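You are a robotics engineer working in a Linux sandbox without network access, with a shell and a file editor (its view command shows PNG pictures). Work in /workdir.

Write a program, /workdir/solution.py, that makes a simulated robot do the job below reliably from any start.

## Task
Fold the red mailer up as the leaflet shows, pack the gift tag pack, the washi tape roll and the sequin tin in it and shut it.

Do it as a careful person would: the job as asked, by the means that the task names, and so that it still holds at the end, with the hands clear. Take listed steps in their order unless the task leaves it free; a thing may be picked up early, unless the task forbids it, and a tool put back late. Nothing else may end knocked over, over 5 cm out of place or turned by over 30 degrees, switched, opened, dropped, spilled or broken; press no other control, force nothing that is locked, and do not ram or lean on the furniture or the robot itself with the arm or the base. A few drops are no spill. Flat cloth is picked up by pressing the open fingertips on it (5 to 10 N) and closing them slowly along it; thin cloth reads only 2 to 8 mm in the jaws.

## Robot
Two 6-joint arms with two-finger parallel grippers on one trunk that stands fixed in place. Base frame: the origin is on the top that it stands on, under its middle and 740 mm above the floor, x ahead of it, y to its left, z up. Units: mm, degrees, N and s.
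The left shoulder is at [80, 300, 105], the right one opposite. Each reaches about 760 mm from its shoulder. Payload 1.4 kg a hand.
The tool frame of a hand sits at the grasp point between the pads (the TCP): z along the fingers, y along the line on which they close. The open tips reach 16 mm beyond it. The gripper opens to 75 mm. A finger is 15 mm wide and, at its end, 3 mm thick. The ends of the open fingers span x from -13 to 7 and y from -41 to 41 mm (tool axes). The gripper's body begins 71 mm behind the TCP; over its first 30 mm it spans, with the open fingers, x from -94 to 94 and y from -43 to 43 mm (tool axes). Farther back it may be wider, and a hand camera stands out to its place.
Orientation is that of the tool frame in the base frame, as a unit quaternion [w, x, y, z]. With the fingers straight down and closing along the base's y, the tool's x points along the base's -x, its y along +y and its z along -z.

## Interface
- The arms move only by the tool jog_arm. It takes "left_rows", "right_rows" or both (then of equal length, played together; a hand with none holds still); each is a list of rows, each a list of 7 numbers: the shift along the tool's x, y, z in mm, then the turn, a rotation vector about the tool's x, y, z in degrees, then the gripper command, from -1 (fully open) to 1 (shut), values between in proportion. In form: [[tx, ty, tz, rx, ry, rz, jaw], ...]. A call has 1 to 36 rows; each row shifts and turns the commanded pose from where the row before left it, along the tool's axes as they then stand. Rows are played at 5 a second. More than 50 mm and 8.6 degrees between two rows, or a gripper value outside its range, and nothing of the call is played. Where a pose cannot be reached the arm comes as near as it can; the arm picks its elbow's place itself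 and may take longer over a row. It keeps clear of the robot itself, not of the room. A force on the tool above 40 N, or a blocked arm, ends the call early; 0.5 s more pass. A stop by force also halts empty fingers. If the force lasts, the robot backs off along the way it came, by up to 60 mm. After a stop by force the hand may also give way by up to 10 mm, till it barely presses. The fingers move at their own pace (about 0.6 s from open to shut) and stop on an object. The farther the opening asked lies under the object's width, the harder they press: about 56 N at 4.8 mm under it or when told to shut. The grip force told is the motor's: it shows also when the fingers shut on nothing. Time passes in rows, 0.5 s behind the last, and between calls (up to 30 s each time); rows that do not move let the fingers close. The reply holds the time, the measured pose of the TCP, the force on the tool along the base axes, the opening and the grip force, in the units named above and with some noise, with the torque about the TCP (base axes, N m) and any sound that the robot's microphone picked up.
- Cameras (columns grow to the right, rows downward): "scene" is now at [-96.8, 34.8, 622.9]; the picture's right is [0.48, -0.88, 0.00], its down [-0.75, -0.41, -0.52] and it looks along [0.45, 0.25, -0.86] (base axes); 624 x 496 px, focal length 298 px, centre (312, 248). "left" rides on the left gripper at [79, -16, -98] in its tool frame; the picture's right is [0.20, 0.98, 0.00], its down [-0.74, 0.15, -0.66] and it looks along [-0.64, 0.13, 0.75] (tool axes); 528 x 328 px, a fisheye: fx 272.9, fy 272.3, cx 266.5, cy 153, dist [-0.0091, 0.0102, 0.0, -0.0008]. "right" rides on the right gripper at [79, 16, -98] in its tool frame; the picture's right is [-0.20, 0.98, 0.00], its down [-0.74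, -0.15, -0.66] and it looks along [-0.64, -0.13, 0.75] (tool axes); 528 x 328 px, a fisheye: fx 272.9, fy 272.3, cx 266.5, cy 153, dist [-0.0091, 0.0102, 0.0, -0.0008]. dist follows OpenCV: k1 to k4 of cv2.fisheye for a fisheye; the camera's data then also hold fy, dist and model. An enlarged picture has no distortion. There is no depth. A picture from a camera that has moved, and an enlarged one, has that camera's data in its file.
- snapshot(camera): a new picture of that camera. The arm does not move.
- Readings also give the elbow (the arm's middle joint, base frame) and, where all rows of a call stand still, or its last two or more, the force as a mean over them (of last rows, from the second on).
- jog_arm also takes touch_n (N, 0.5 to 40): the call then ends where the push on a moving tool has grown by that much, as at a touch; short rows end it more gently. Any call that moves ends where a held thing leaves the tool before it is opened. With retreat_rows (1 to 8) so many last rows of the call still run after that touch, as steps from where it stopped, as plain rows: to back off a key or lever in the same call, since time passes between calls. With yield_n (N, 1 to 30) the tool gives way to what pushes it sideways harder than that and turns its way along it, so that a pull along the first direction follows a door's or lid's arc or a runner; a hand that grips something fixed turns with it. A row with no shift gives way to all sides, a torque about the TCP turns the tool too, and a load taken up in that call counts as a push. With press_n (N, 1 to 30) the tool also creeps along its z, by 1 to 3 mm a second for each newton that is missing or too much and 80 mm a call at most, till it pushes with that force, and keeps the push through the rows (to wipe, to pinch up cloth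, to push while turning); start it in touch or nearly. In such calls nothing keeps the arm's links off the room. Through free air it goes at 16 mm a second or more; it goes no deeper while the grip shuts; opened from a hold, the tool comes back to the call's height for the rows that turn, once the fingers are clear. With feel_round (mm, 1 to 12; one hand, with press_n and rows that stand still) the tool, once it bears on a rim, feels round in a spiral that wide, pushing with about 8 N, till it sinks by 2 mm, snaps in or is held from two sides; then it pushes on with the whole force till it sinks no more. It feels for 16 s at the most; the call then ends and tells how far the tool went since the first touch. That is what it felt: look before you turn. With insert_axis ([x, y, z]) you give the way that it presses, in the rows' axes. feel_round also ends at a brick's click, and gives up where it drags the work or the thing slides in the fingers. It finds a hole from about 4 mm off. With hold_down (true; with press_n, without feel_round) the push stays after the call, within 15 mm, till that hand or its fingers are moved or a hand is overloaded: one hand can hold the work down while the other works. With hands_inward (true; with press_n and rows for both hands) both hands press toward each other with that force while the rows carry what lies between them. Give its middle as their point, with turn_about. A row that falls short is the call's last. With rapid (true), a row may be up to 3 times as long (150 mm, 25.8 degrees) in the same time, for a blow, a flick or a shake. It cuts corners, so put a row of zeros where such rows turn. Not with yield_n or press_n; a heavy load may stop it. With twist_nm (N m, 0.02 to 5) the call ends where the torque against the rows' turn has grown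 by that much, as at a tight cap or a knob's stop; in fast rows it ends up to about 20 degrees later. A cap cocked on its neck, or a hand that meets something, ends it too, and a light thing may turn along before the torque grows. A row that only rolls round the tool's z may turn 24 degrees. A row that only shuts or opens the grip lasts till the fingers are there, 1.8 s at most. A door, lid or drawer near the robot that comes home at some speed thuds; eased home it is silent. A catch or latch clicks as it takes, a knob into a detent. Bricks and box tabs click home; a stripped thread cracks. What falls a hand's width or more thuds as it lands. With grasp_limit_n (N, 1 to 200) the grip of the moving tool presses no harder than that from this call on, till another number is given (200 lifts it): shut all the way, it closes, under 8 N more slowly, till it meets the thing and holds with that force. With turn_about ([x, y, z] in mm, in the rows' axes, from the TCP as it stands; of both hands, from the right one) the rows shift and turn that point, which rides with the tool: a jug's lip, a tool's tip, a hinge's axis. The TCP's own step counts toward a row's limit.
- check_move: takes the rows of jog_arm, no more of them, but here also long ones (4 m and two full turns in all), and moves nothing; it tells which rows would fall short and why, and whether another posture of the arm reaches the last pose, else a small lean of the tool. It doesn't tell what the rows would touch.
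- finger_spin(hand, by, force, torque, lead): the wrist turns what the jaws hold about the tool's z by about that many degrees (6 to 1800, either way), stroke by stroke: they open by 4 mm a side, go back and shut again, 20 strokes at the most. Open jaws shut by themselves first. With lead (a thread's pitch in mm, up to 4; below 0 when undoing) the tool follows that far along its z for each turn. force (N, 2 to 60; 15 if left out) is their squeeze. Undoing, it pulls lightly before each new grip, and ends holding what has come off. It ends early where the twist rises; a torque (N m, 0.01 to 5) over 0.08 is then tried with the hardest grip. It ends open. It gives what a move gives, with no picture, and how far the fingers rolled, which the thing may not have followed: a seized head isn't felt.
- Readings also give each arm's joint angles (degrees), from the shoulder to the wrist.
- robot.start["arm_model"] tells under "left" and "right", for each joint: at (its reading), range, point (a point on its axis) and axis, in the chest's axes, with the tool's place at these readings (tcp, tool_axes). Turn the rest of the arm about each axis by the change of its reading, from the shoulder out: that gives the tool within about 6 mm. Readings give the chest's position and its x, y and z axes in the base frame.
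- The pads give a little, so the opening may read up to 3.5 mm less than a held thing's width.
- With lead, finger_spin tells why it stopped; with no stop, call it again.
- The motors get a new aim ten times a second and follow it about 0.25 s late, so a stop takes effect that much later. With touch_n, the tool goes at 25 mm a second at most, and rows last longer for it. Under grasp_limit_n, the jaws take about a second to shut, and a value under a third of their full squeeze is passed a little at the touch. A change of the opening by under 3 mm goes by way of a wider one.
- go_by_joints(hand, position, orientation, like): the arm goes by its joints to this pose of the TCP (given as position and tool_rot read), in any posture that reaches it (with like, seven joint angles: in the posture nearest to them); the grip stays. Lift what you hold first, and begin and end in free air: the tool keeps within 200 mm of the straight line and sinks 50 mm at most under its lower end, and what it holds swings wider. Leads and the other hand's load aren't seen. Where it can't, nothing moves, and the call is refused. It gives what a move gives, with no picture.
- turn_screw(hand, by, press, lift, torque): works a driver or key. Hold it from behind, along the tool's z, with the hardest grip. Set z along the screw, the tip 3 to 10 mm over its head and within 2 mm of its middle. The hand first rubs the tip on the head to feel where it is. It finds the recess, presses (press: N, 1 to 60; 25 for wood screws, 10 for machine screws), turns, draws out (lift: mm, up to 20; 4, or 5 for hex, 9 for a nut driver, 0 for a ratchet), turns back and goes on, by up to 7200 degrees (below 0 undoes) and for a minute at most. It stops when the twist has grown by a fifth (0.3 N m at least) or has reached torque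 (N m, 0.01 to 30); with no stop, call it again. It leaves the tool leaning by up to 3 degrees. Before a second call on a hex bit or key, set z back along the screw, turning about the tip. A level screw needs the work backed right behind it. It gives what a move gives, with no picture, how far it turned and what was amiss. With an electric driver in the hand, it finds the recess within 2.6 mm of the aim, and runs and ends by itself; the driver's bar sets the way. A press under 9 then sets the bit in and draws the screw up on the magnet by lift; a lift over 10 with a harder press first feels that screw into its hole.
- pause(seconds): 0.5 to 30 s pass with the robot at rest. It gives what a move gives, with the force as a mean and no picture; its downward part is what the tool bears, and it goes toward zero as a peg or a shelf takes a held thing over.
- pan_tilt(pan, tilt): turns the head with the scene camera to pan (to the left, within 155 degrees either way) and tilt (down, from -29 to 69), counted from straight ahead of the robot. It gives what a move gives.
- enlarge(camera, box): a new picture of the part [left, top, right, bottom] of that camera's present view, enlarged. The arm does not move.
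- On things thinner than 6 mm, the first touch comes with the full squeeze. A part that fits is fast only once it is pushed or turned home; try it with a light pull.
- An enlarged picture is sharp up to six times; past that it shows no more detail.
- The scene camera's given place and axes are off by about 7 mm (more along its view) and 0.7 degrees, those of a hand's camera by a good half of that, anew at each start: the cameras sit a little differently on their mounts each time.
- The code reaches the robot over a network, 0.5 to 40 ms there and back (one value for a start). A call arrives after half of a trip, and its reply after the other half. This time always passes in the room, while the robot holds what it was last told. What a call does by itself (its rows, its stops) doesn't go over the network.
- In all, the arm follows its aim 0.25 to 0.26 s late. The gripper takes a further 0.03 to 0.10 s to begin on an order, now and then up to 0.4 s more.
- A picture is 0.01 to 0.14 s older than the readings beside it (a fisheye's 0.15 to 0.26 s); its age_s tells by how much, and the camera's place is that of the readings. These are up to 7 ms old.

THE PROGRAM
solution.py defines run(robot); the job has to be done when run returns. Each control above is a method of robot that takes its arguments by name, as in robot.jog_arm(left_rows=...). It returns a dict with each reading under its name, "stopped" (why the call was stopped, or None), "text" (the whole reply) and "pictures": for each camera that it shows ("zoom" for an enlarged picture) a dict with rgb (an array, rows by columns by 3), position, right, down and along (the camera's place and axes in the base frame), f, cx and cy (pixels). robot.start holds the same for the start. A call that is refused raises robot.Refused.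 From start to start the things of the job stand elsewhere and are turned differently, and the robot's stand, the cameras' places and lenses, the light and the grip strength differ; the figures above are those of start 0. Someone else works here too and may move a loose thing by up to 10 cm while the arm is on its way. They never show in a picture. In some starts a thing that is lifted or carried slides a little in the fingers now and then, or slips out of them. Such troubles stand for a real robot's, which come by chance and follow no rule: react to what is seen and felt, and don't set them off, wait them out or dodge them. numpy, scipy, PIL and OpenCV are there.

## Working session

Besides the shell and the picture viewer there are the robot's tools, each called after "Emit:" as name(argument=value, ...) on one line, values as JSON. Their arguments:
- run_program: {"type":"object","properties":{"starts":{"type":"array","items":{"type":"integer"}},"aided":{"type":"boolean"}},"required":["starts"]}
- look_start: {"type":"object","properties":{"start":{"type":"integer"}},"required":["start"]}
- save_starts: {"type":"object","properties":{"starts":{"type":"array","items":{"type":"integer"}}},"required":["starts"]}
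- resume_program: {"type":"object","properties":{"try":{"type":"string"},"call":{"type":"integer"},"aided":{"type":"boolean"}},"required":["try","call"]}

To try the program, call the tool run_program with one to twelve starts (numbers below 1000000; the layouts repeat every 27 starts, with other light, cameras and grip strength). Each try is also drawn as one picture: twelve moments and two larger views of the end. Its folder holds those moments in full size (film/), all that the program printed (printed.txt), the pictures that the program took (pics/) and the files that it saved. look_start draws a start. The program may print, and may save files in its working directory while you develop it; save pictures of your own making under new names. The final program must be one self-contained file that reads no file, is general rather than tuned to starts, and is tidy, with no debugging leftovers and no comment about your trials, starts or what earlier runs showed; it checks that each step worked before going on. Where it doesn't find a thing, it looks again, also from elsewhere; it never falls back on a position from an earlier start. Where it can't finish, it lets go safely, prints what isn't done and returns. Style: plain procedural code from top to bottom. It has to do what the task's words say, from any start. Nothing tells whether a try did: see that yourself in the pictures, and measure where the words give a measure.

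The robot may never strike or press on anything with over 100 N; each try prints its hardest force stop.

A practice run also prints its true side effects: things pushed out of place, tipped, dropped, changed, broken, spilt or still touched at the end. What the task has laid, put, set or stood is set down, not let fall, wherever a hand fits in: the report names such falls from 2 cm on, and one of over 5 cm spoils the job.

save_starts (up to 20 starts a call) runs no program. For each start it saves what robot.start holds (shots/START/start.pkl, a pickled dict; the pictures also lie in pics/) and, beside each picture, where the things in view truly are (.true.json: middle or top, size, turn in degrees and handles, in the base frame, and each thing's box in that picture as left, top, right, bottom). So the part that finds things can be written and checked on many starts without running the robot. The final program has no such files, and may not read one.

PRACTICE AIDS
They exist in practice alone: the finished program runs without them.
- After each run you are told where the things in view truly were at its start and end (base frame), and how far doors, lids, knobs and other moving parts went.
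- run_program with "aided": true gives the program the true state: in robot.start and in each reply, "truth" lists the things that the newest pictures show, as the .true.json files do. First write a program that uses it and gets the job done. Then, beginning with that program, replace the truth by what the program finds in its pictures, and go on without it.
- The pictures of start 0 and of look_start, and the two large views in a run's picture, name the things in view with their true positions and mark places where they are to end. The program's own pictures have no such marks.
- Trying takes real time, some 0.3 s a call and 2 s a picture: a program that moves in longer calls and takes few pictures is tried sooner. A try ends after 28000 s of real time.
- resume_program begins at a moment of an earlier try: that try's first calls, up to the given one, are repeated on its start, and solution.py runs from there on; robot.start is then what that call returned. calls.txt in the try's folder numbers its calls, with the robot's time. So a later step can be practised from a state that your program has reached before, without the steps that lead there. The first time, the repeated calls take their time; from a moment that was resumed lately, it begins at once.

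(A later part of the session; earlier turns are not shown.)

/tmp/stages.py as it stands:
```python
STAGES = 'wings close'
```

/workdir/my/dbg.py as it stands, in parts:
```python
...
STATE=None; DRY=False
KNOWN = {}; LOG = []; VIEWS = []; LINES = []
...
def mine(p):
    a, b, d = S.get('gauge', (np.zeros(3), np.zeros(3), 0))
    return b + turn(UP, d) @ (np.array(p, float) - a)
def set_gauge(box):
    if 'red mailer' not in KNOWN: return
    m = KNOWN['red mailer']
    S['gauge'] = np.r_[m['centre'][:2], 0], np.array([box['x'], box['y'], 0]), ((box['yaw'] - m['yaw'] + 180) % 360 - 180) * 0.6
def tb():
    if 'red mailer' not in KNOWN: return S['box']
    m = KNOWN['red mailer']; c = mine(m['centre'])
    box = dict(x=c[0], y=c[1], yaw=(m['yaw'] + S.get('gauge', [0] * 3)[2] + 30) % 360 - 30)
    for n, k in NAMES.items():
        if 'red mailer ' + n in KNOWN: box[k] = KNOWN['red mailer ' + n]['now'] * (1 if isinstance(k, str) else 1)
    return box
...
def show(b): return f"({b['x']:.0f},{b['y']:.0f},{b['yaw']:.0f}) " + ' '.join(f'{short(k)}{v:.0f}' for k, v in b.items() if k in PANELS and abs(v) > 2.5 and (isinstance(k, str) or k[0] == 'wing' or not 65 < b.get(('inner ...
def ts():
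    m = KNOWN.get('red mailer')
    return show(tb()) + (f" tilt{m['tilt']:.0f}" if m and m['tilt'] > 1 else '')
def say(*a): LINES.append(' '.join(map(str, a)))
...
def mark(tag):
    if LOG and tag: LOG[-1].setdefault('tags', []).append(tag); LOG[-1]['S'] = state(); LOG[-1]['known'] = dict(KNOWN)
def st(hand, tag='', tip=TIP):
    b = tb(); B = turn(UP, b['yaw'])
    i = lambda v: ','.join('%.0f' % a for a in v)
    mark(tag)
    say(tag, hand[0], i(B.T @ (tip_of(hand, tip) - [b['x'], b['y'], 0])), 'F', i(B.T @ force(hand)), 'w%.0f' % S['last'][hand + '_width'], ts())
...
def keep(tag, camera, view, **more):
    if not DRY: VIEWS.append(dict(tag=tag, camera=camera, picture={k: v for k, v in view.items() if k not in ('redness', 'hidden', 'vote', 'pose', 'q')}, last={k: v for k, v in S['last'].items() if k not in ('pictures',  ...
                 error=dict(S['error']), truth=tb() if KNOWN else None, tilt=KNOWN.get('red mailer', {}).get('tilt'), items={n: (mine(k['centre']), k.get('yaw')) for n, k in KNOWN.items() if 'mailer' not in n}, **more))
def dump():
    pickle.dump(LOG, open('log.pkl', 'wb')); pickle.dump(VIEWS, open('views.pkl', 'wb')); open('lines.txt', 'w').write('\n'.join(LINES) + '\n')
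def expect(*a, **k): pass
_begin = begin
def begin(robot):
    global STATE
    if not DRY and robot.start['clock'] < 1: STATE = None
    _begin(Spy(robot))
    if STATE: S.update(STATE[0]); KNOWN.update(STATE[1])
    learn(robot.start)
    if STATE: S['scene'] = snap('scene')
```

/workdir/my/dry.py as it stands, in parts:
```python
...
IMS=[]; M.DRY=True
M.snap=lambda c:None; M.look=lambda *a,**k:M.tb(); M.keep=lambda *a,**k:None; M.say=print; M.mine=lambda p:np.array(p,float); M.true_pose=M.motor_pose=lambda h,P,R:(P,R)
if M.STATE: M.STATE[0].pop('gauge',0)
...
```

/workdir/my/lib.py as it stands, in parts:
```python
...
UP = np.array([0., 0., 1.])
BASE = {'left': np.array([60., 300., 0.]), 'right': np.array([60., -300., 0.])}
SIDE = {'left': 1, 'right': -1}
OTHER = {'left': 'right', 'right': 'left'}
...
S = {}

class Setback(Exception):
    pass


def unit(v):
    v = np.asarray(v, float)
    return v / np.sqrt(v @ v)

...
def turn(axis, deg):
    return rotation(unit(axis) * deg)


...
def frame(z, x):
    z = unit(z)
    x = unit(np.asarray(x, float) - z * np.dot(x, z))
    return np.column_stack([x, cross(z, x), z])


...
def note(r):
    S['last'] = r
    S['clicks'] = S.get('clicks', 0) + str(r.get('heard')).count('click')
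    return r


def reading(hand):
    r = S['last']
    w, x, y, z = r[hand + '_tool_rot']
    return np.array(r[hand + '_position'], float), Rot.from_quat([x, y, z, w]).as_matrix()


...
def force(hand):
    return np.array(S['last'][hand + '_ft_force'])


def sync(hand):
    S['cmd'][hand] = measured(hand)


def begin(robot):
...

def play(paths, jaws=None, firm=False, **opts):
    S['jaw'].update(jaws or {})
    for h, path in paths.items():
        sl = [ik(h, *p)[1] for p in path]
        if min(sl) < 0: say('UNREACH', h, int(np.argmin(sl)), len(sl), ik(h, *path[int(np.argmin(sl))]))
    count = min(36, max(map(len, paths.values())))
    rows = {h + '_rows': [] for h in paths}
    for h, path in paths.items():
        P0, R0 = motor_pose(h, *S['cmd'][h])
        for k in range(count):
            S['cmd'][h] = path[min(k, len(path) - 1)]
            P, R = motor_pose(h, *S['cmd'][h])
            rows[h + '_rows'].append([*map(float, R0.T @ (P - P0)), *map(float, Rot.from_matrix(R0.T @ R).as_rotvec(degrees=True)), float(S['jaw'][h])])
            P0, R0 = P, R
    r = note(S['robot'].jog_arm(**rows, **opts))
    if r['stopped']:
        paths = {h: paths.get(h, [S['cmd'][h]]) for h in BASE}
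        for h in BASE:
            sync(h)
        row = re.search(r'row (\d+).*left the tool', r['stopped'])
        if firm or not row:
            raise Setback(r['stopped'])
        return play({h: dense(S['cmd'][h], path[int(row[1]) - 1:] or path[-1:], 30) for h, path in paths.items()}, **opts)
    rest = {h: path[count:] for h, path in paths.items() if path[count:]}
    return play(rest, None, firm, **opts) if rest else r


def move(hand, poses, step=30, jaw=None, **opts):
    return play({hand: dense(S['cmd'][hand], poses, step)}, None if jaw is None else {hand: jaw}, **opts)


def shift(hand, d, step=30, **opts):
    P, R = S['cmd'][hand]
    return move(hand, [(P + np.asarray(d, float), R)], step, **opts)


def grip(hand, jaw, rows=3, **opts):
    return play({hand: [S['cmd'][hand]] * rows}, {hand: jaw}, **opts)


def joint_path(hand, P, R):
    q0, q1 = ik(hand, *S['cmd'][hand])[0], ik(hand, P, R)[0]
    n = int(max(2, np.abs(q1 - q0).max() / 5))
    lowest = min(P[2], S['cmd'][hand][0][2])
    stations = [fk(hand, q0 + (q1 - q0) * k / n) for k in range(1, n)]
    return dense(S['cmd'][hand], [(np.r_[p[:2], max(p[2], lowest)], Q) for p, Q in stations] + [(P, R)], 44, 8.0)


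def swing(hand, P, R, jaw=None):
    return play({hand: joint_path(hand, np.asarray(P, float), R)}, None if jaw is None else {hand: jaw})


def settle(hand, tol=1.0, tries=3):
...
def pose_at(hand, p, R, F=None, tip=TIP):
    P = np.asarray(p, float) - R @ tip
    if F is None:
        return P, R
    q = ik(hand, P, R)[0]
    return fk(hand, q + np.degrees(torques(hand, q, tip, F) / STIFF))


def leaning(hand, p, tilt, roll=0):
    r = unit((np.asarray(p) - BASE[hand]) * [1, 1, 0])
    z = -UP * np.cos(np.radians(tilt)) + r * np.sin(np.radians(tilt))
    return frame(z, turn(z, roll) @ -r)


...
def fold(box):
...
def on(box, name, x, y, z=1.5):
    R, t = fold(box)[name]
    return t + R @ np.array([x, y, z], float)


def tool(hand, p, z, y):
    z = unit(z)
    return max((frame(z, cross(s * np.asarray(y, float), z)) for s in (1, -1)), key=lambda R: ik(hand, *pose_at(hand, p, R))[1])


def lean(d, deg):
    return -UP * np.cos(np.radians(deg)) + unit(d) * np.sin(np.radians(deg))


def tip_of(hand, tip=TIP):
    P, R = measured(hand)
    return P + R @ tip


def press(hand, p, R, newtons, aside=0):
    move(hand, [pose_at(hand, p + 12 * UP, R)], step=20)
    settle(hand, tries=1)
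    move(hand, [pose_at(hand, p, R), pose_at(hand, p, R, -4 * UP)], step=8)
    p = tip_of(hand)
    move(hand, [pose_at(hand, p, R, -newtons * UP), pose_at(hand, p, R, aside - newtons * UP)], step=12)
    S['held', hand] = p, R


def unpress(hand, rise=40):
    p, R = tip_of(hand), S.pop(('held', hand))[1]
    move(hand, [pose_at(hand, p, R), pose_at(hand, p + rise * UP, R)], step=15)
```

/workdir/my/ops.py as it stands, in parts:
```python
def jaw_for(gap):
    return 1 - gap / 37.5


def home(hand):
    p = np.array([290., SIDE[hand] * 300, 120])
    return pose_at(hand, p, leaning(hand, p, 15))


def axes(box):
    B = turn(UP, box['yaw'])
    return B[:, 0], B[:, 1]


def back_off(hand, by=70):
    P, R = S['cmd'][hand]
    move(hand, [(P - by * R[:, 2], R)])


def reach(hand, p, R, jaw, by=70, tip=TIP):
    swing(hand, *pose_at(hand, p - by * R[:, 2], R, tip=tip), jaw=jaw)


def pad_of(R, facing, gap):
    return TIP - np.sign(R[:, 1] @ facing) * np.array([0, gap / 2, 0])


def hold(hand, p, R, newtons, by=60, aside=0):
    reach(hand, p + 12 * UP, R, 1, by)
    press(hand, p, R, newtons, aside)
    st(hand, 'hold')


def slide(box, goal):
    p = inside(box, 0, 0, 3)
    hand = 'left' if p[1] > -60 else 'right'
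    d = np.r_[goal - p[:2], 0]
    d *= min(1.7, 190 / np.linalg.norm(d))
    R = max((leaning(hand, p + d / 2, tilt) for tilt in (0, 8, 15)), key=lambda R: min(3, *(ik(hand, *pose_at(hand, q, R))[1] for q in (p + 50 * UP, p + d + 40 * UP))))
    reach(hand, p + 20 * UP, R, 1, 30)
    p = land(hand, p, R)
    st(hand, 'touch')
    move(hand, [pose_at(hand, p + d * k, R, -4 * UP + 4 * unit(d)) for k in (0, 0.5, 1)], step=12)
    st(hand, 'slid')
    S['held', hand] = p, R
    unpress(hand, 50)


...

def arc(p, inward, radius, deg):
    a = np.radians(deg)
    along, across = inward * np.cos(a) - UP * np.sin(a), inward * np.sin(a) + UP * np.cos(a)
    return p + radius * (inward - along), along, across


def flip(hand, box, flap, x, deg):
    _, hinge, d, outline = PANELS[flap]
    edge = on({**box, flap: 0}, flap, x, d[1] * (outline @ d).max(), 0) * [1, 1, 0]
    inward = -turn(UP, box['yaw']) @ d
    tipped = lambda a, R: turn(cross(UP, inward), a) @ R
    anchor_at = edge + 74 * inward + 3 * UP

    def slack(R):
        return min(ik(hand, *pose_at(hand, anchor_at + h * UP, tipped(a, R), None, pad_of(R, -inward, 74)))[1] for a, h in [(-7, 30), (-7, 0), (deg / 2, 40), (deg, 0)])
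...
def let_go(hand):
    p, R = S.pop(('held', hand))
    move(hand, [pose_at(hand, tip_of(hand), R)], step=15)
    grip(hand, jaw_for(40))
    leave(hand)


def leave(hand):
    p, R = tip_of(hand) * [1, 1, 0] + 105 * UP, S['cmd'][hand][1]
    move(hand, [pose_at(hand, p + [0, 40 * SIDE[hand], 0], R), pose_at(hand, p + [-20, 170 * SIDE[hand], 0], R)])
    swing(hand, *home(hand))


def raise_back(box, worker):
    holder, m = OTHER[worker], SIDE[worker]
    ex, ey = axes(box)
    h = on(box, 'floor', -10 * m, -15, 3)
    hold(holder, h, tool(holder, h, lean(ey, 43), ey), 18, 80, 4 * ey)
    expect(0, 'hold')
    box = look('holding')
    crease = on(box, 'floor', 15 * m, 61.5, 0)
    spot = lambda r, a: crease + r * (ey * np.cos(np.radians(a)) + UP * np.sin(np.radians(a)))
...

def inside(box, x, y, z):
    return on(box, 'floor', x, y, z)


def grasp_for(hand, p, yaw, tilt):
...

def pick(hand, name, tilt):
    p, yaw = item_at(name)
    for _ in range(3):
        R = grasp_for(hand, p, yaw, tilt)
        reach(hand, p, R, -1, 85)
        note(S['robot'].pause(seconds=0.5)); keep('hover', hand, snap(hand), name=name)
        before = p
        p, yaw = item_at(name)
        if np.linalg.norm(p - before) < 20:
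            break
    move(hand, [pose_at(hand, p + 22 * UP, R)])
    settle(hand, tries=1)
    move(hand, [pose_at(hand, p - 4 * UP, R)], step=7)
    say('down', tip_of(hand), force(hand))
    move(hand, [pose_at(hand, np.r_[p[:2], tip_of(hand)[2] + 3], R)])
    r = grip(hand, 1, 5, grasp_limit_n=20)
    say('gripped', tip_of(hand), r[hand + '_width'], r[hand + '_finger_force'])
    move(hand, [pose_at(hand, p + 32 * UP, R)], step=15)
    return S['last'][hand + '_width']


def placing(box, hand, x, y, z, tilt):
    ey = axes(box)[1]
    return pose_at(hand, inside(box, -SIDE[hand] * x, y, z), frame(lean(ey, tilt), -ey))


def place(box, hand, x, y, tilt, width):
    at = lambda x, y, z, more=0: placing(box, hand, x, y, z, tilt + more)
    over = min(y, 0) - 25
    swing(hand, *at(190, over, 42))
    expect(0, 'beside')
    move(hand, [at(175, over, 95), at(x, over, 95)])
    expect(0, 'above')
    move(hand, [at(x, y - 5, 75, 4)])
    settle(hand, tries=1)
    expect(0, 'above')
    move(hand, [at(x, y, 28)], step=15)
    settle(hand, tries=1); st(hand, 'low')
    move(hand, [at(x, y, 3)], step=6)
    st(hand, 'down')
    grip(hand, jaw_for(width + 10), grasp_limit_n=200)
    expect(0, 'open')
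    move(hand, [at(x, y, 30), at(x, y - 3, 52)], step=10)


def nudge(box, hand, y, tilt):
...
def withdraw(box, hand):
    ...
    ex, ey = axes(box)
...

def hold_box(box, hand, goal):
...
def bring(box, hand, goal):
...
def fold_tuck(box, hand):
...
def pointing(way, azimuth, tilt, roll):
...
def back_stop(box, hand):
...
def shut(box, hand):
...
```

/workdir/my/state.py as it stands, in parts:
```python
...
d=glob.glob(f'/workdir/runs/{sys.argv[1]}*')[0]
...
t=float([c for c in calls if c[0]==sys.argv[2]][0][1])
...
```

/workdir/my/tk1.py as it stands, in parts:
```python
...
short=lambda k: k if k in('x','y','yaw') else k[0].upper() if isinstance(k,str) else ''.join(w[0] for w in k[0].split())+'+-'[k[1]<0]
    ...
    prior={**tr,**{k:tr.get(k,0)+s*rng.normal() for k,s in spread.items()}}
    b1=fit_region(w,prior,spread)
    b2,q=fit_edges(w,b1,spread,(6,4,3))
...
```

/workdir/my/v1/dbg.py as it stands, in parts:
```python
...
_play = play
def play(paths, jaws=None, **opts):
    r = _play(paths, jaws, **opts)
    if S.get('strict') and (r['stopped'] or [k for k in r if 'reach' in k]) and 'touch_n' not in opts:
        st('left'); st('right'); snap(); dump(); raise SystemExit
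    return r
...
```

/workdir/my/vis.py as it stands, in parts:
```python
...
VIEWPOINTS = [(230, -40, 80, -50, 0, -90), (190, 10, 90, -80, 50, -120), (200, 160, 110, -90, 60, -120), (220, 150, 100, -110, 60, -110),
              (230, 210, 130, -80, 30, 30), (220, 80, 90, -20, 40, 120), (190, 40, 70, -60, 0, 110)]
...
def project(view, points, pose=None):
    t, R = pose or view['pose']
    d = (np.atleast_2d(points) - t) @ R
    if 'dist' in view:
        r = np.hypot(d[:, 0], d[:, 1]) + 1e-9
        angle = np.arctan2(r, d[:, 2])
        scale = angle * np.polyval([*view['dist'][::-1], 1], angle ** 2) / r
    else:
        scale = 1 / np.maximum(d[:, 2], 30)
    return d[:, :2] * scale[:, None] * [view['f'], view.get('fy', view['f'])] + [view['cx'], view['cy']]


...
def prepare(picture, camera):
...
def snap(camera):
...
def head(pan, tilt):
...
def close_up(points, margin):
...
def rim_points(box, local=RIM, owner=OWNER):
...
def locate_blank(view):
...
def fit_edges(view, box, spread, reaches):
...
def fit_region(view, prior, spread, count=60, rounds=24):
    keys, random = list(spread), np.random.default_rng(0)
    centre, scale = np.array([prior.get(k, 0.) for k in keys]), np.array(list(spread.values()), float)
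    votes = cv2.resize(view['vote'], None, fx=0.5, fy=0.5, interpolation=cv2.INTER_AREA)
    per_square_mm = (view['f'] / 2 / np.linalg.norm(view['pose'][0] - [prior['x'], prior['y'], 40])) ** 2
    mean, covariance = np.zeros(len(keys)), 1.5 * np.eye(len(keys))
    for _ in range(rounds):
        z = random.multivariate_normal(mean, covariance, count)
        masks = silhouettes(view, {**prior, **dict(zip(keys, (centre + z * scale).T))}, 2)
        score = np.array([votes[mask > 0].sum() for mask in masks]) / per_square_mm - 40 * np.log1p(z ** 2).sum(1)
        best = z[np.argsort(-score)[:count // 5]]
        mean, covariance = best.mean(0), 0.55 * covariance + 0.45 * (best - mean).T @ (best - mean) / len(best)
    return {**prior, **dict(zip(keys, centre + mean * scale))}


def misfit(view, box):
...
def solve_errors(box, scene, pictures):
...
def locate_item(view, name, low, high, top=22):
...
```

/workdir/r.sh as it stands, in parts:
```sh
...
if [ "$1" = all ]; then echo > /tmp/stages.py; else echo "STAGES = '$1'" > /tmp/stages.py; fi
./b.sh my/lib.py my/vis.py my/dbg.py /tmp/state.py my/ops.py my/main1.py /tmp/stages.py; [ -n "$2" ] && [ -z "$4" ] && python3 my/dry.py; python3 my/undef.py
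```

View /workdir/my/o.png

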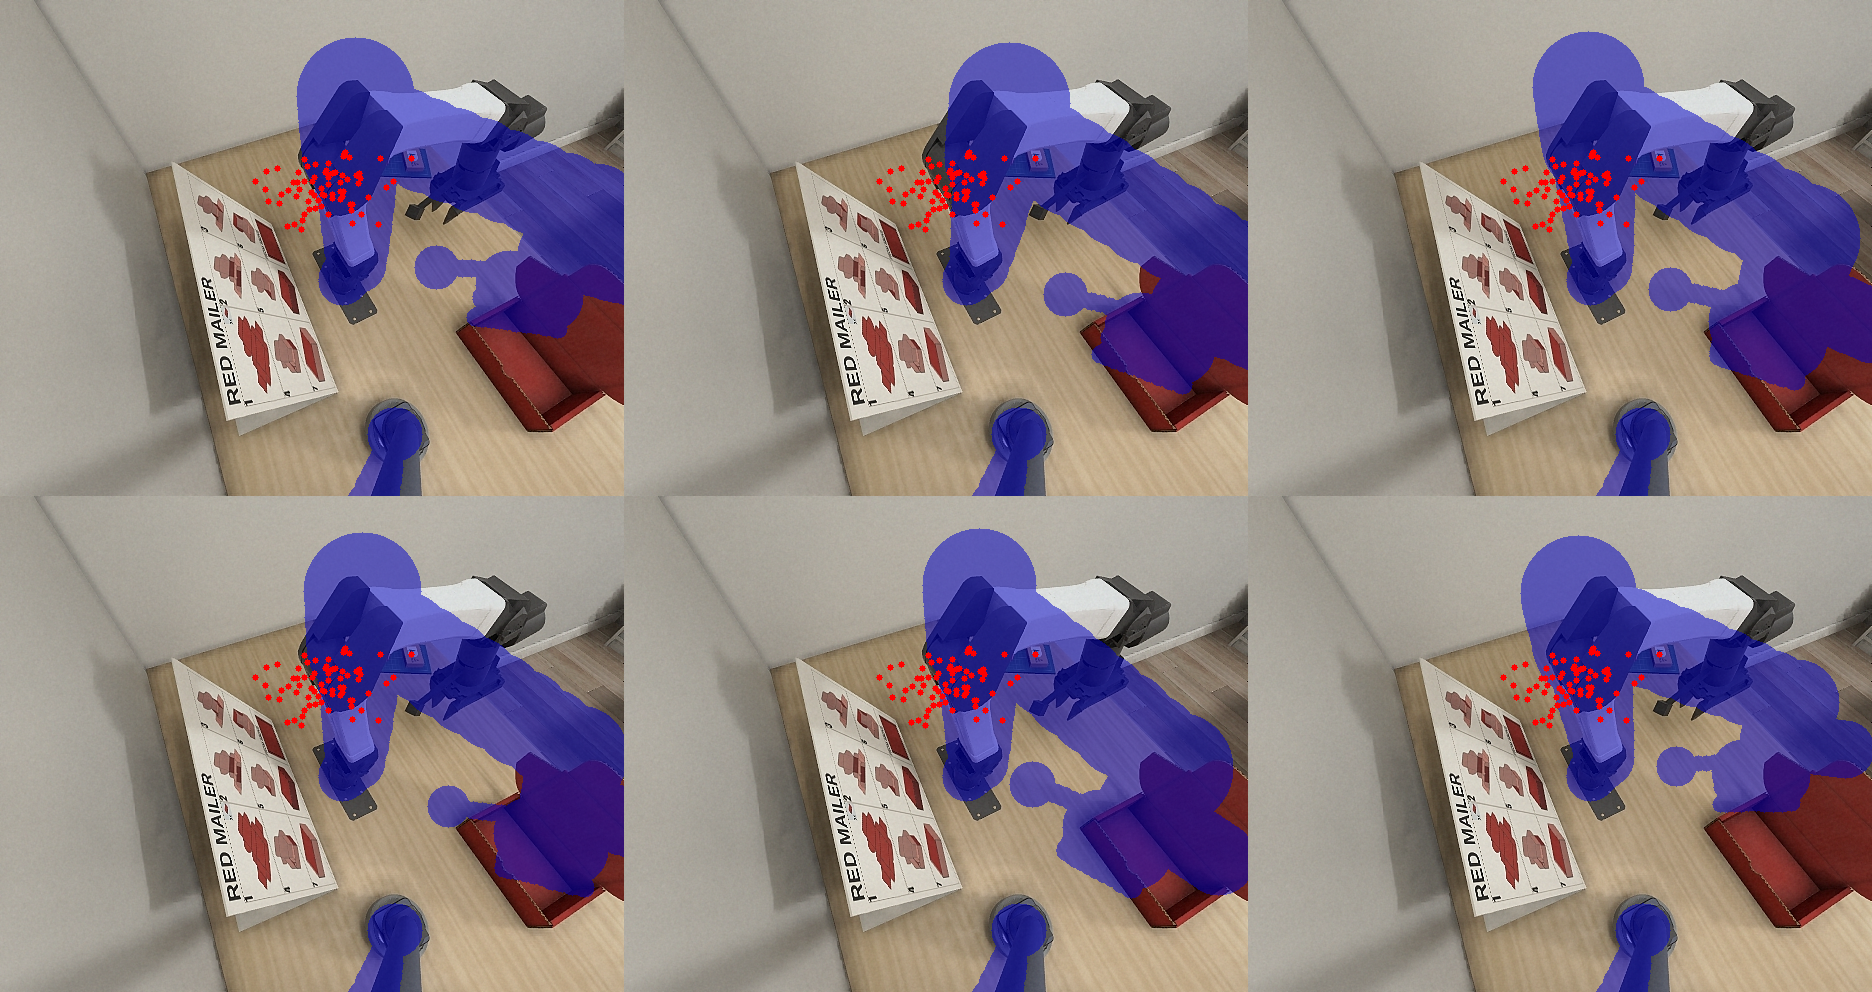

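```bash
cd /workdir; cp -r my my_bak1; python3 - <<'E'
import re
def sub(f,a,b,n=1):
    s=open(f).read(); assert s.count(a)>=1,(f,a); open(f,'w').write(s.replace(a,b) if n==0 else s.replace(a,b,n))
L,V,O,D='my/lib.py','my/vis.py','my/ops.py','my/dbg.py'
sub(L,'def play(paths, jaws=None, firm=False, **opts):','def play(paths, jaws=None, **opts):')
sub(L,'if firm or not row:','if not row:')
sub(L,'play(rest, None, firm, **opts)','play(rest, **opts)')
sub(L,'''class Setback(Exception):
    pass
''','''class Setback(Exception):
    pass


class Unfinished(Exception):
    pass
''')
sub(V,'angle = np.arctan2(r, d[:, 2])','angle = np.minimum(np.arctan2(r, d[:, 2]), 1.6)')
sub(V,"    return {**prior, **dict(zip(keys, centre + mean * scale))}","    return np.sort(score)[-count // 5:].mean(), {**prior, **dict(zip(keys, centre + mean * scale))}")
sub('my/tk1.py','b1=fit_region(w,prior,spread)','b1=fit_region(w,prior,spread)[1]')
s=open(O).read()
a=s.index('def raise_back(box, worker):'); b=s.index('def inside(')
s=s[:a]+'''def pin_floor(box, hand):
    ey = axes(box)[1]
    p = inside(box, 10 * SIDE[hand], -15, 3)
    R = tool(hand, p, lean(ey, 43), ey)
    reach(hand, p + 12 * UP, R, 1, 80)
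    press(hand, p, R, 18, 4 * ey)
    st(hand, 'hold'); expect(0, 'hold')


def over_crease(box, hand, r, angle):
    return on({**box, 'back': angle}, 'back', 15 * SIDE[hand], 61.5 + r, 0)


def facing_crease(box, hand, tilt):
    ey = axes(box)[1]
    return frame(lean(-ey, tilt), tool(hand, over_crease(box, hand, 260, 5), lean(-ey, 55), UP)[:, 0])


def lift_lid(box, hand):
    pad = pad_of(facing_crease(box, hand, 55), UP, 40)
    below = lambda r, z, tilt: pose_at(hand, over_crease(box, hand, r, 0) + z * UP, facing_crease(box, hand, tilt), None, pad)
    swing(hand, *below(258, 40, 58), jaw=jaw_for(40))
    level = np.clip(58 * np.sin(np.radians(box['tuck'])) - 4, 9, 16)
    move(hand, [below(258, level, 60)])
    settle(hand, tries=1)
    st(hand, 'level', pad)
    move(hand, [below(222, level + 2, 62)], step=8)
    st(hand, 'under', pad); expect(0, 'under', lid=8)

    def at(back, lid, tuck):
        p = on({**box, 'back': back, 'lid': lid, 'tuck': tuck}, 'tuck', 15 * SIDE[hand], 280)
        return pose_at(hand, p, facing_crease(box, hand, 90 - back - lid - tuck))

    move(hand, [at(4, 8, 14)], step=12)
    grip(hand, 1, 3)
    st(hand, 'pinched'); expect(0, 'pinched', back=5, lid=15, tuck=6)
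    for back, lid, tuck in [(25, 12, 0), (50, 10, -5), (75, 8, -22)]:
        move(hand, [at(back - short, lid, tuck) for short in (14, 7, 0)], step=20)
        st(hand, 'arc'); expect(0, 'arc', back=back, lid=lid, tuck=tuck)
    move(hand, [at(60, 10, -12), at(48, 10, -5), at(35, 10, 0)], step=20)
    grip(hand, jaw_for(30), 2)
    back_off(hand, 45)
    st(hand, 'off'); expect(0, 'off', back=38, lid=8, tuck=0)


def crease_back(box, hand):
    def at(r, angle, tilt, aside=0, newtons=0):
        R = turn(UP, SIDE[hand] * aside) @ facing_crease(box, hand, tilt)
        return pose_at(hand, over_crease(box, hand, r, angle), R, newtons * fold({**box, 'back': angle})['back'][0][:, 2])

    move(hand, [at(280, 20, 62, 5), at(265, 12, 66, 10), at(215, 13, 70, 15)], step=25, jaw=1)
    st(hand, 'low'); expect(0, 'low', back=25, lid=0)
    move(hand, [at(205, 35, 78, 20), at(195, 54, 80, 20)], step=20)
    st(hand, 'lifted'); expect(0, 'lifted', back=54)
    move(hand, [at(140, 54, 80, 20), at(90, 52, 76, 18), at(54, 50, 70, 12)], step=15)
    st(hand, 'down'); expect(0, 'down', back=52)
    for angle, tilt, newtons in [(70, 64, 5), (90, 60, 5), (115, 55, 6), (135, 48, 7), (147, 42, 9)]:
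        move(hand, [at(48, angle, tilt, 0, newtons)], step=8)
        st(hand, 'over'); expect(0, 'over', back=angle, lid=5)
    wait(10)
    move(hand, [at(52, 115, 52), at(55, 85, 58), at(75, 55, 60), at(140, 30, 55)], step=15)
    st(hand, 'free'); expect(0, 'free', back=80)


'''+s[b:]
a=s.index('def hold(hand'); b=s.index('def slide(')
s=s[:a]+s[b:]
a=s.index('def arc(p'); b=s.index('def flip(')
s=s[:a]+s[b:]
a=s.index('def pick('); b=s.index('def placing(')
s=s[:a]+'''def hover(hand, name, p, yaw, tilt):
    for _ in range(3):
        reach(hand, p, grasp_for(hand, p, yaw, tilt), -1, 85)
        wait(0.5)
        view, before = snap(hand), p
        score, p, yaw = locate_item(view, name, p[:2] - 130, p[:2] + 130)
        keep('hover', hand, view, name=name); say('HOVER', name, '%.2f' % score, p, yaw, true_item(name))
        if score < 0.5:
            break
        if np.linalg.norm(p - before) < 15:
            return p, grasp_for(hand, p, yaw, tilt)
    raise Setback(f'the {name} is not under the hand')


def holding(hand):
    width = S['last'][hand + '_width']
    if not 38 < width < 58 and not DRY:
        raise Setback('nothing in the fingers')
    return width


def pick(hand, p, R):
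    move(hand, [pose_at(hand, p + 22 * UP, R)])
    settle(hand, tries=1)
    move(hand, [pose_at(hand, p - 4 * UP, R)], step=7)
    say('down', tip_of(hand), force(hand))
    move(hand, [pose_at(hand, np.r_[p[:2], tip_of(hand)[2] + 3], R)])
    grip(hand, 1, 5, grasp_limit_n=20)
    say('gripped', tip_of(hand), S['last'][hand + '_width'])
    holding(hand)
    move(hand, [pose_at(hand, p + 32 * UP, R)], step=15)


'''+s[b:]
s=s.replace("def place(box, hand, x, y, tilt, width):","def place(box, hand, x, y, tilt):")
s=s.replace("    expect(0, 'beside')\n    move(hand, [at(175, over, 95)","    holding(hand); expect(0, 'beside')\n    move(hand, [at(175, over, 95)")
s=s.replace("    settle(hand, tries=1)\n    expect(0, 'above')\n","    settle(hand, tries=1)\n    holding(hand); expect(0, 'above')\n")
s=s.replace("grip(hand, jaw_for(width + 10), grasp_limit_n=200)","grip(hand, jaw_for(S['last'][hand + '_width'] + 12 if S['last'][hand + '_width'] > 38 else 60), grasp_limit_n=200)")
s=re.sub(r"note\(S\['robot'\].pause\(seconds=([\d.]+)\)\)",r"wait(\1)",s)
open(O,'w').write(s)
sub(L,'''def reading(hand):''','''def wait(seconds):
    note(S['robot'].pause(seconds=seconds))


def reading(hand):''')
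sub(D,'def expect(*a, **k): pass','''def expect(*a, **k): pass
def true_item(n): return (mine(KNOWN[n]['centre']), KNOWN[n].get('yaw'), KNOWN[n].get('tilt')) if n in KNOWN else ''
def item_log(n):
    if n in KNOWN: say('ITEM', n, turn(UP, -tb()['yaw']) @ (mine(KNOWN[n]['centre']) - inside(tb(), 0, 0, 0)), KNOWN[n].get('tilt'))
def looked(view, box, bad, wide):
    import sys
    tag = sys._getframe(2).f_code.co_name
    keep(tag, 'scene', view, est=dict(box)); mark('L:' + tag); t = tb()
    err = {k: (box.get(k, 0) - t.get(k, 0) + 180) % 360 - 180 for k in {*box, *t}}
    say('LOOK', tag, show(box), 'mis%.0f' % bad, 'WIDE' * wide, '| err', *['%s%+.0f' % (k if k in ('x', 'y', 'yaw') else short(k), e) for k, e in err.items() if abs(e) > (2.5 if k in ('x', 'y', 'yaw') else 5 if isinstance(k, str) else 12)])''')
sub(D,"    if STATE: S['scene'] = snap('scene')","""    if STATE: S['scene'] = snap('scene'); S.setdefault('seen', {})
    if STATE and 'seen' not in STATE[0]: S['box'] = tb()""")
E
cat > my/main2.py <<'E'


BENCH = dict(x=275, y=0, yaw=270)
ITEMS = {'gift tag pack': (20, -4, 30), 'washi tape roll': (-12, 26, 42), 'sequin tin': (-35, -22, 18)}
TABLE = (-120, -750), (600, 750)


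def attempts(what, count=3):
    yield from range(count)
    raise Unfinished(what)


def tried(step, *args):
    try:
        step(*args)
        return True
    except Setback as setback:
        print('setback:', setback); say('SETBACK', step.__name__, setback)
        clear_hands()
        return False


def go_home(*hands):
    play({h: joint_path(h, *home(h)) for h in hands or BASE})


def clear_hands():
    for hand in BASE:
        S.pop(('held', hand), None)
        sync(hand)
        if np.linalg.norm(tip_of(hand) - home(hand)[0]) > 50:
            grip(hand, jaw_for(min(S['last'][hand + '_width'] + 14, 75)), grasp_limit_n=200)
            back_off(hand, 60)
            shift(hand, max(0, 105 - tip_of(hand)[2]) * UP)
            leave(hand)


def look(*outcomes):
    before = S['box']
    priors = [{**before, **outcome} for outcome in (*outcomes, {})]
    spread = dict(x=8, y=8, yaw=3, **{wall: 3 for wall in ('front', 'back') if before.get(wall, 0) > 10})
    spread.update({k: np.clip(abs(v - before.get(k, 0)) / 3, 6, 15) for outcome in outcomes for k, v in outcome.items()})
    for wide in (0, 1):
        view = close_up(np.vstack([rim_points(prior) for prior in priors]), 25 + 25 * wide)
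        box = max((fit_region(view, prior, spread) for prior in priors), key=lambda fit: fit[0])[1]
        box = fit_edges(view, box, spread, (6, 4, 3))[0]
        if misfit(view, box) < 700:
            break
        spin = (priors[0]['yaw'] - before['yaw'] + 180) % 360 - 180
        on_the_way = lambda t: dict(yaw=before['yaw'] + t * spin, **{k: before[k] + t * (priors[0][k] - before[k]) for k in 'xy'})
        priors = [box] + [{**prior, **on_the_way(t)} for prior in (priors[0], before) for t in (0, 0.33, 0.67, 1)]
        spread = {**{k: 2 * v for k, v in spread.items()}, 'x': 35, 'y': 35, 'yaw': 15}
    S['box'] = {**box, 'yaw': (box['yaw'] + 30) % 360 - 30}
    looked(view, S['box'], misfit(view, box), wide)
    return S['box']


def angle(panel):
    return S['box'].get(panel, 0)


def find_blank():
    for pan, tilt in [(15, 62), (-25, 62), (50, 60), (0, 45)]:
        score, box = locate_blank(head(pan, tilt))
        if score > 0.45:
            S['box'], quality = fit_edges(close_up(rim_points(box), 12), box, dict(x=30, y=30, yaw=15), (16, 10, 6, 3))
            say('blank', show(S['box']), '%.2f %.2f' % (score, quality), 'true', ts())
            return S['box']
    raise Unfinished('find the mailer')


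def centre_blank():
    for _ in range(5):
        box = find_blank()
        goal = np.array([np.clip(box['x'] + 10, 215, 255), 10])
        if np.linalg.norm(goal - [box['x'], box['y']]) < 40:
            return
        tried(slide, box, goal)
        go_home()
    find_blank()


def calibrate():
    for _ in attempts('match the cameras to the arms', 2):
        scene = close_up(rim_points(S['box']), 12)
        pictures = {hand: [] for hand in BASE}
        for hand, m in SIDE.items():
            for x, y, z, azimuth, tilt, roll in VIEWPOINTS:
                swing(hand, *pose_at(hand, [x, m * y, z], pointing(np.array([1., 0, 0]), m * azimuth, tilt, m * roll)), jaw=-1)
                wait(0.5)
                pictures[hand].append(snap(hand))
            go_home(hand)
        solved = solve_errors(S['box'], scene, pictures)
        if solved:
            break
        find_blank()
    S['box'], S['error'] = solved
    for hand in BASE:
        sync(hand)
    set_gauge(S['box']); say(S['error'])
    head(15, 62)


def raise_front(hand):
    for _ in attempts('raise the front wall', 6):
        if angle('front') > 17:
            return
        tried(flip, hand, S['box'], 'front', 30 * SIDE[hand], 50)
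        go_home()
        look({'front': 35})


def lies_at(goal, mm=25, degrees=12):
    box = S['box']
    return np.hypot(box['x'] - goal['x'], box['y'] - goal['y']) < mm and abs((box['yaw'] - goal['yaw'] + 180) % 360 - 180) < degrees


def turn_blank(hand, goal):
    for _ in attempts('turn the blank', 4):
        if lies_at(goal, 35, 15):
            return
        raise_front(OTHER[hand])
        if tried(carry, hand, S['box'], goal):
            leave(hand)
        look({**goal, 'front': 42})


def raise_back(hand):
    holder = OTHER[hand]
    for _ in attempts('raise the back wall', 6):
        if angle('back') > 68:
            return
        if angle('back') < 15:
            tried(flip, hand, S['box'], 'tuck', 25 * SIDE[hand], 40)
            go_home()
            if look({'tuck': 15})['tuck'] < 5:
                continue
        tried(bend_back, hand, holder)
        S['box'].update(lid=0, tuck=0)
        look({'back': 82}, {'back': 35})


def bend_back(hand, holder):
    pin_floor(S['box'], holder)
    box = look()
    if angle('back') < 15:
        lift_lid(box, hand)
        box = look({'back': 30, 'lid': 4, 'tuck': 0})
    else:
        swing(hand, *pose_at(hand, over_crease(box, hand, 290, 25), facing_crease(box, hand, 60)), jaw=1)
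    if angle('back') > 15:
        crease_back(box, hand)
    go_home(hand)
    unpress(holder, 15)
    back_off(holder, 80)
    go_home(holder)


def steady_front(hand):
    for _ in attempts('take hold of the front wall'):
        if ('held', hand) in S:
            return
        if tried(hold_wall, S['box'], hand, BENCH) and not (look({**BENCH, 'front': 83})['front'] > 68 and lies_at(BENCH)):
            let_go(hand)
        if ('held', hand) not in S:
            look({**BENCH, 'front': 42})


def turn_in_ear(hand, wall):
    ear = wall + ' ear', -SIDE[hand]
    for _ in attempts(f'fold a {wall} ear in'):
        if angle(ear) > 70:
            S['box'][ear] = 90
            return
        steady_front(OTHER[hand])
        tried(fold_ear, S['box'], hand, wall)
        look({ear: 90, 'back': 65}, {ear: 90})


def erect_side(hand):
    side = [(name, -SIDE[hand]) for name in ('outer', 'top', 'inner')]
    for _ in attempts('lock a side wall', 4):
        turn_in_ear(hand, 'front')
        turn_in_ear(hand, 'back')
        steady_front(OTHER[hand])
        if angle('back') < 86 and angle(side[0]) < 20:
            tried(square_back, S['box'], hand)
            look({'back': 83})
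        steady_front(OTHER[hand])
        S['box']['front'] = 83
        if tried(roll_side, S['box'], hand):
            go_home(hand)
            let_go(OTHER[hand])
        locked = dict(zip(side, (90, 90, 90)), front=88, back=88)
        look(locked, dict(zip(side, (45, 45, 55)), front=55), dict(zip(side, (45, 45, 55))))
        if angle(side[0]) > 72:
            S['box'].update(zip(side, (90, 90, 90)))
            return


def spot_items(view):
    for name in ITEMS:
        score, *place = locate_item(view, name, *TABLE)
        say('spot', name, '%.2f' % score, *place, true_item(name))
        if score > 0.5:
            S['seen'][name] = place


def search(name):
    if name not in S['seen']:
        go_home()
        spot_items(snap('scene'))
    for hand, m in SIDE.items():
        for azimuth in (70, 35, 100, -10):
            if name not in S['seen']:
                p = BASE[hand] + turn(UP, m * azimuth) @ [230, 0, 170]
                swing(hand, *pose_at(hand, p, leaning(hand, p, 10)), jaw=-1)
                wait(0.5)
                spot_items(snap(hand))
        if name not in S['seen']:
            go_home(hand)
    return S['seen'].pop(name, None)


def in_box(p):
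    return (abs((p - inside(S['box'], 0, 0, 0)) @ turn(UP, S['box']['yaw']))[:2] < [90, 60]).all()


def fetch(hand, name, p, yaw):
    x, y, tilt = ITEMS[name]
    pick(hand, *hover(hand, name, p, yaw, min(tilt, 32)))
    box = look()
    place(box, hand, x, y, tilt)
    if yaw is not None:
        nudge(box, hand, y, tilt)
    withdraw(box, hand)


def pack(name):
    for _ in attempts(f'pack the {name}', 5):
        place = search(name)
        if place and in_box(place[0]):
            return
        if place and tried(fetch, S.setdefault('packer', 'left' if place[0][1] > 0 else 'right'), name, *place):
            look(); item_log(name)
            return


def fold_wings():
    wings = [('wing', m) for m in (1, -1)]
    for _ in attempts('fold the lid wings', 4):
        if min(map(angle, wings)) < 42:
            tried(bend_wings, S['box'])
            look(dict.fromkeys(wings, 58))
        if min(map(angle, wings)) > 42:
            tried(crease_wings, S['box'])
            go_home()
            look(dict.fromkeys(wings, 93))
        if min(map(angle, wings)) > 84:
            S['box'].update(dict.fromkeys(wings, 93))
            return


def bend_tuck():
    for goal in [dict(x=285, y=-15, yaw=270)]:
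        hold_box(S['box'], 'right', goal)
        fold_tuck(look(goal), 'left')
    go_home('left')
    goal = dict(x=268, y=-10, yaw=252)
    bring(look({'tuck': 52, 'back': 85}), 'right', goal)
    let_go('right')


def close_lid():
    back_stop(S['box'], 'right')
    shut(look(), 'left')
    go_home('left')
    back_off('right', 90)
    go_home()
    wait(3)


def survey():
    S['seen'] = {}
    spot_items(prepare(S['robot'].start['pictures']['scene'], 'scene'))
    go_home()
    centre_blank()
    calibrate()
    S['turner'] = 'right' if S['box']['yaw'] <= 90 else 'left'; mark('calibrated')


def front_up():
    hand = S['turner']
    raise_front(OTHER[hand])
    turn_blank(hand, dict(x=270, y=95 * SIDE[hand], yaw=90 + 90 * SIDE[hand])); mark('sideways')


def back_up():
    hand = S['turner']
    raise_back(OTHER[hand])
    turn_blank(hand, dict(x=285, y=55 * SIDE[hand], yaw=90 + 138 * SIDE[hand]))
    turn_blank(hand, dict(x=280, y=0, yaw=270)); mark('benched')


def side1(): erect_side('right'); mark('side1')
def side2(): erect_side('left'); mark('erected')


def packing():
    for name in ITEMS:
        pack(name)
    go_home(); mark('packed')


def wings():
    fold_wings()
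    for _ in attempts('fold the tuck flap'):
        tried(bend_tuck)
        if look(dict(x=268, y=-10, yaw=252, tuck=52))['tuck'] > 35:
            break
    mark('folded')


def close():
    for _ in attempts('shut the lid', 2):
        tried(close_lid)
        if look(dict(lid=90, tuck=90, back=90), dict(lid=50, tuck=65))['lid'] > 78:
            break


ALL = STAGES = 'survey front_up back_up side1 side2 packing wings close'


def job():
    for stage in (STAGES if STATE else ALL).split(): globals()[stage]()


def run(robot):
    begin(robot)
    try:
        job()
        print('done')
    except (Setback, Unfinished) as e:
        print('NOT DONE', e); say('NOT DONE', e)
        clear_hands()
    finally:
        dump()
E
sed -i 's/main1.py/main2.py/' r.sh
sed -i "s/M.look=lambda \*a,\*\*k:M.tb();/M.look=lambda *a,**k:M.S.update(box=M.tb()) or M.S['box'];/" my/dry.py
./r.sh all; python3 my/state.py 069_start22 | cut -c1-3000; grep -h "^blank" runs/06[4-9]*/lines.txt | awk '{print $3}' | sort | head -3
```

```text
9 touch; 10 slid; 18 touch; 19 slid; 70 calibrated; 75 abut; 76 anchored; 77 squeezed; 78 flip; 79 flip; 80 flip; 83 flipped; 85 flipped; 89 astride; 90 closing; 92 gripped; 95 carried; 97 left; 99 sideways; 104 abut; 105 anchored; 106 squeezed; 107 flip; 108 flip; 109 flip; 112 flipped; 114 flipped; 120 hold holding; 123 level; 124 under; 126 pinched; 127 arc; 128 arc; 129 arc; 132 off; 133 low; 134 lifted; 135 down; 136 down; 137 over; 138 over; 139 over; 140 over; 141 over; 142 10s; 143 free; 148 back; 152 astride; 153 closing; 155 gripped; 158 carried; 161 left turning; 165 astride; 166 closing; 168 gripped; 171 carried; 173 left; 176 benched bench; 179 astride; 186 held held; 189 by; 190 ear; 191 ear; 192 ear; 193 5s; 196 free ear; 199 by; 200 ear;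 201 ear; 202 ear; 203 5s; 206 free ears; 208 behind; 210 square; 212 free squared; 216 tilted; 217 under; 218 flat; 219 roll; 220 roll; 221 roll; 224 open; 225 comb; 226 comb; 227 comb; 229 squeeze; 231 drag; 233 done; 239 side1 bench; 242 astride; 249 held held; 252 by; 253 ear; 254 ear; 255 ear; 256 5s; 259 free ear; 262 by; 263 ear; 264 ear; 265 ear; 266 5s; 269 free ears; 271 behind; 273 square; 275 free squared; 279 tilted; 280 under; 281 flat; 282 roll; 283 roll; 284 roll; 287 open; 288 comb; 289 comb; 290 comb; 292 squeeze; 294 drag; 296 done; 302 erected; 316 picked; 322 low; 323 down; 328 before; 330 nudged; 333 placed; 343 picked; 349 low; 350 down; 354 placed; 364 picked; 370 low; 371 down; 375 placed; 378 packed packed; 387 held held; 390 by; 391 wing; 392 wing; 393 wing; 394 over; 395 over; 396 over; 397 4s; 398 opened; 399 free; 405 wing1; 414 held held; 417 by; 418 wing; 419 wing; 420 wing; 421 over; 422 over; 423 over; 424 4s; 425 opened; 427 free wing2; 431 pinched; 432 tuck; 433 tuck; 434 5s; 437 free; 443 creased; 446 over; 447 lower; 449 lower lowered; 453 on lid; 454 fold; 455 fold; 457 fold tucked; 458 enter; 459 enter; 460 enter; 463 in in; 464 shut; 465 10s; 466 off; 469 end; 
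0.82
0.87
0.90
```

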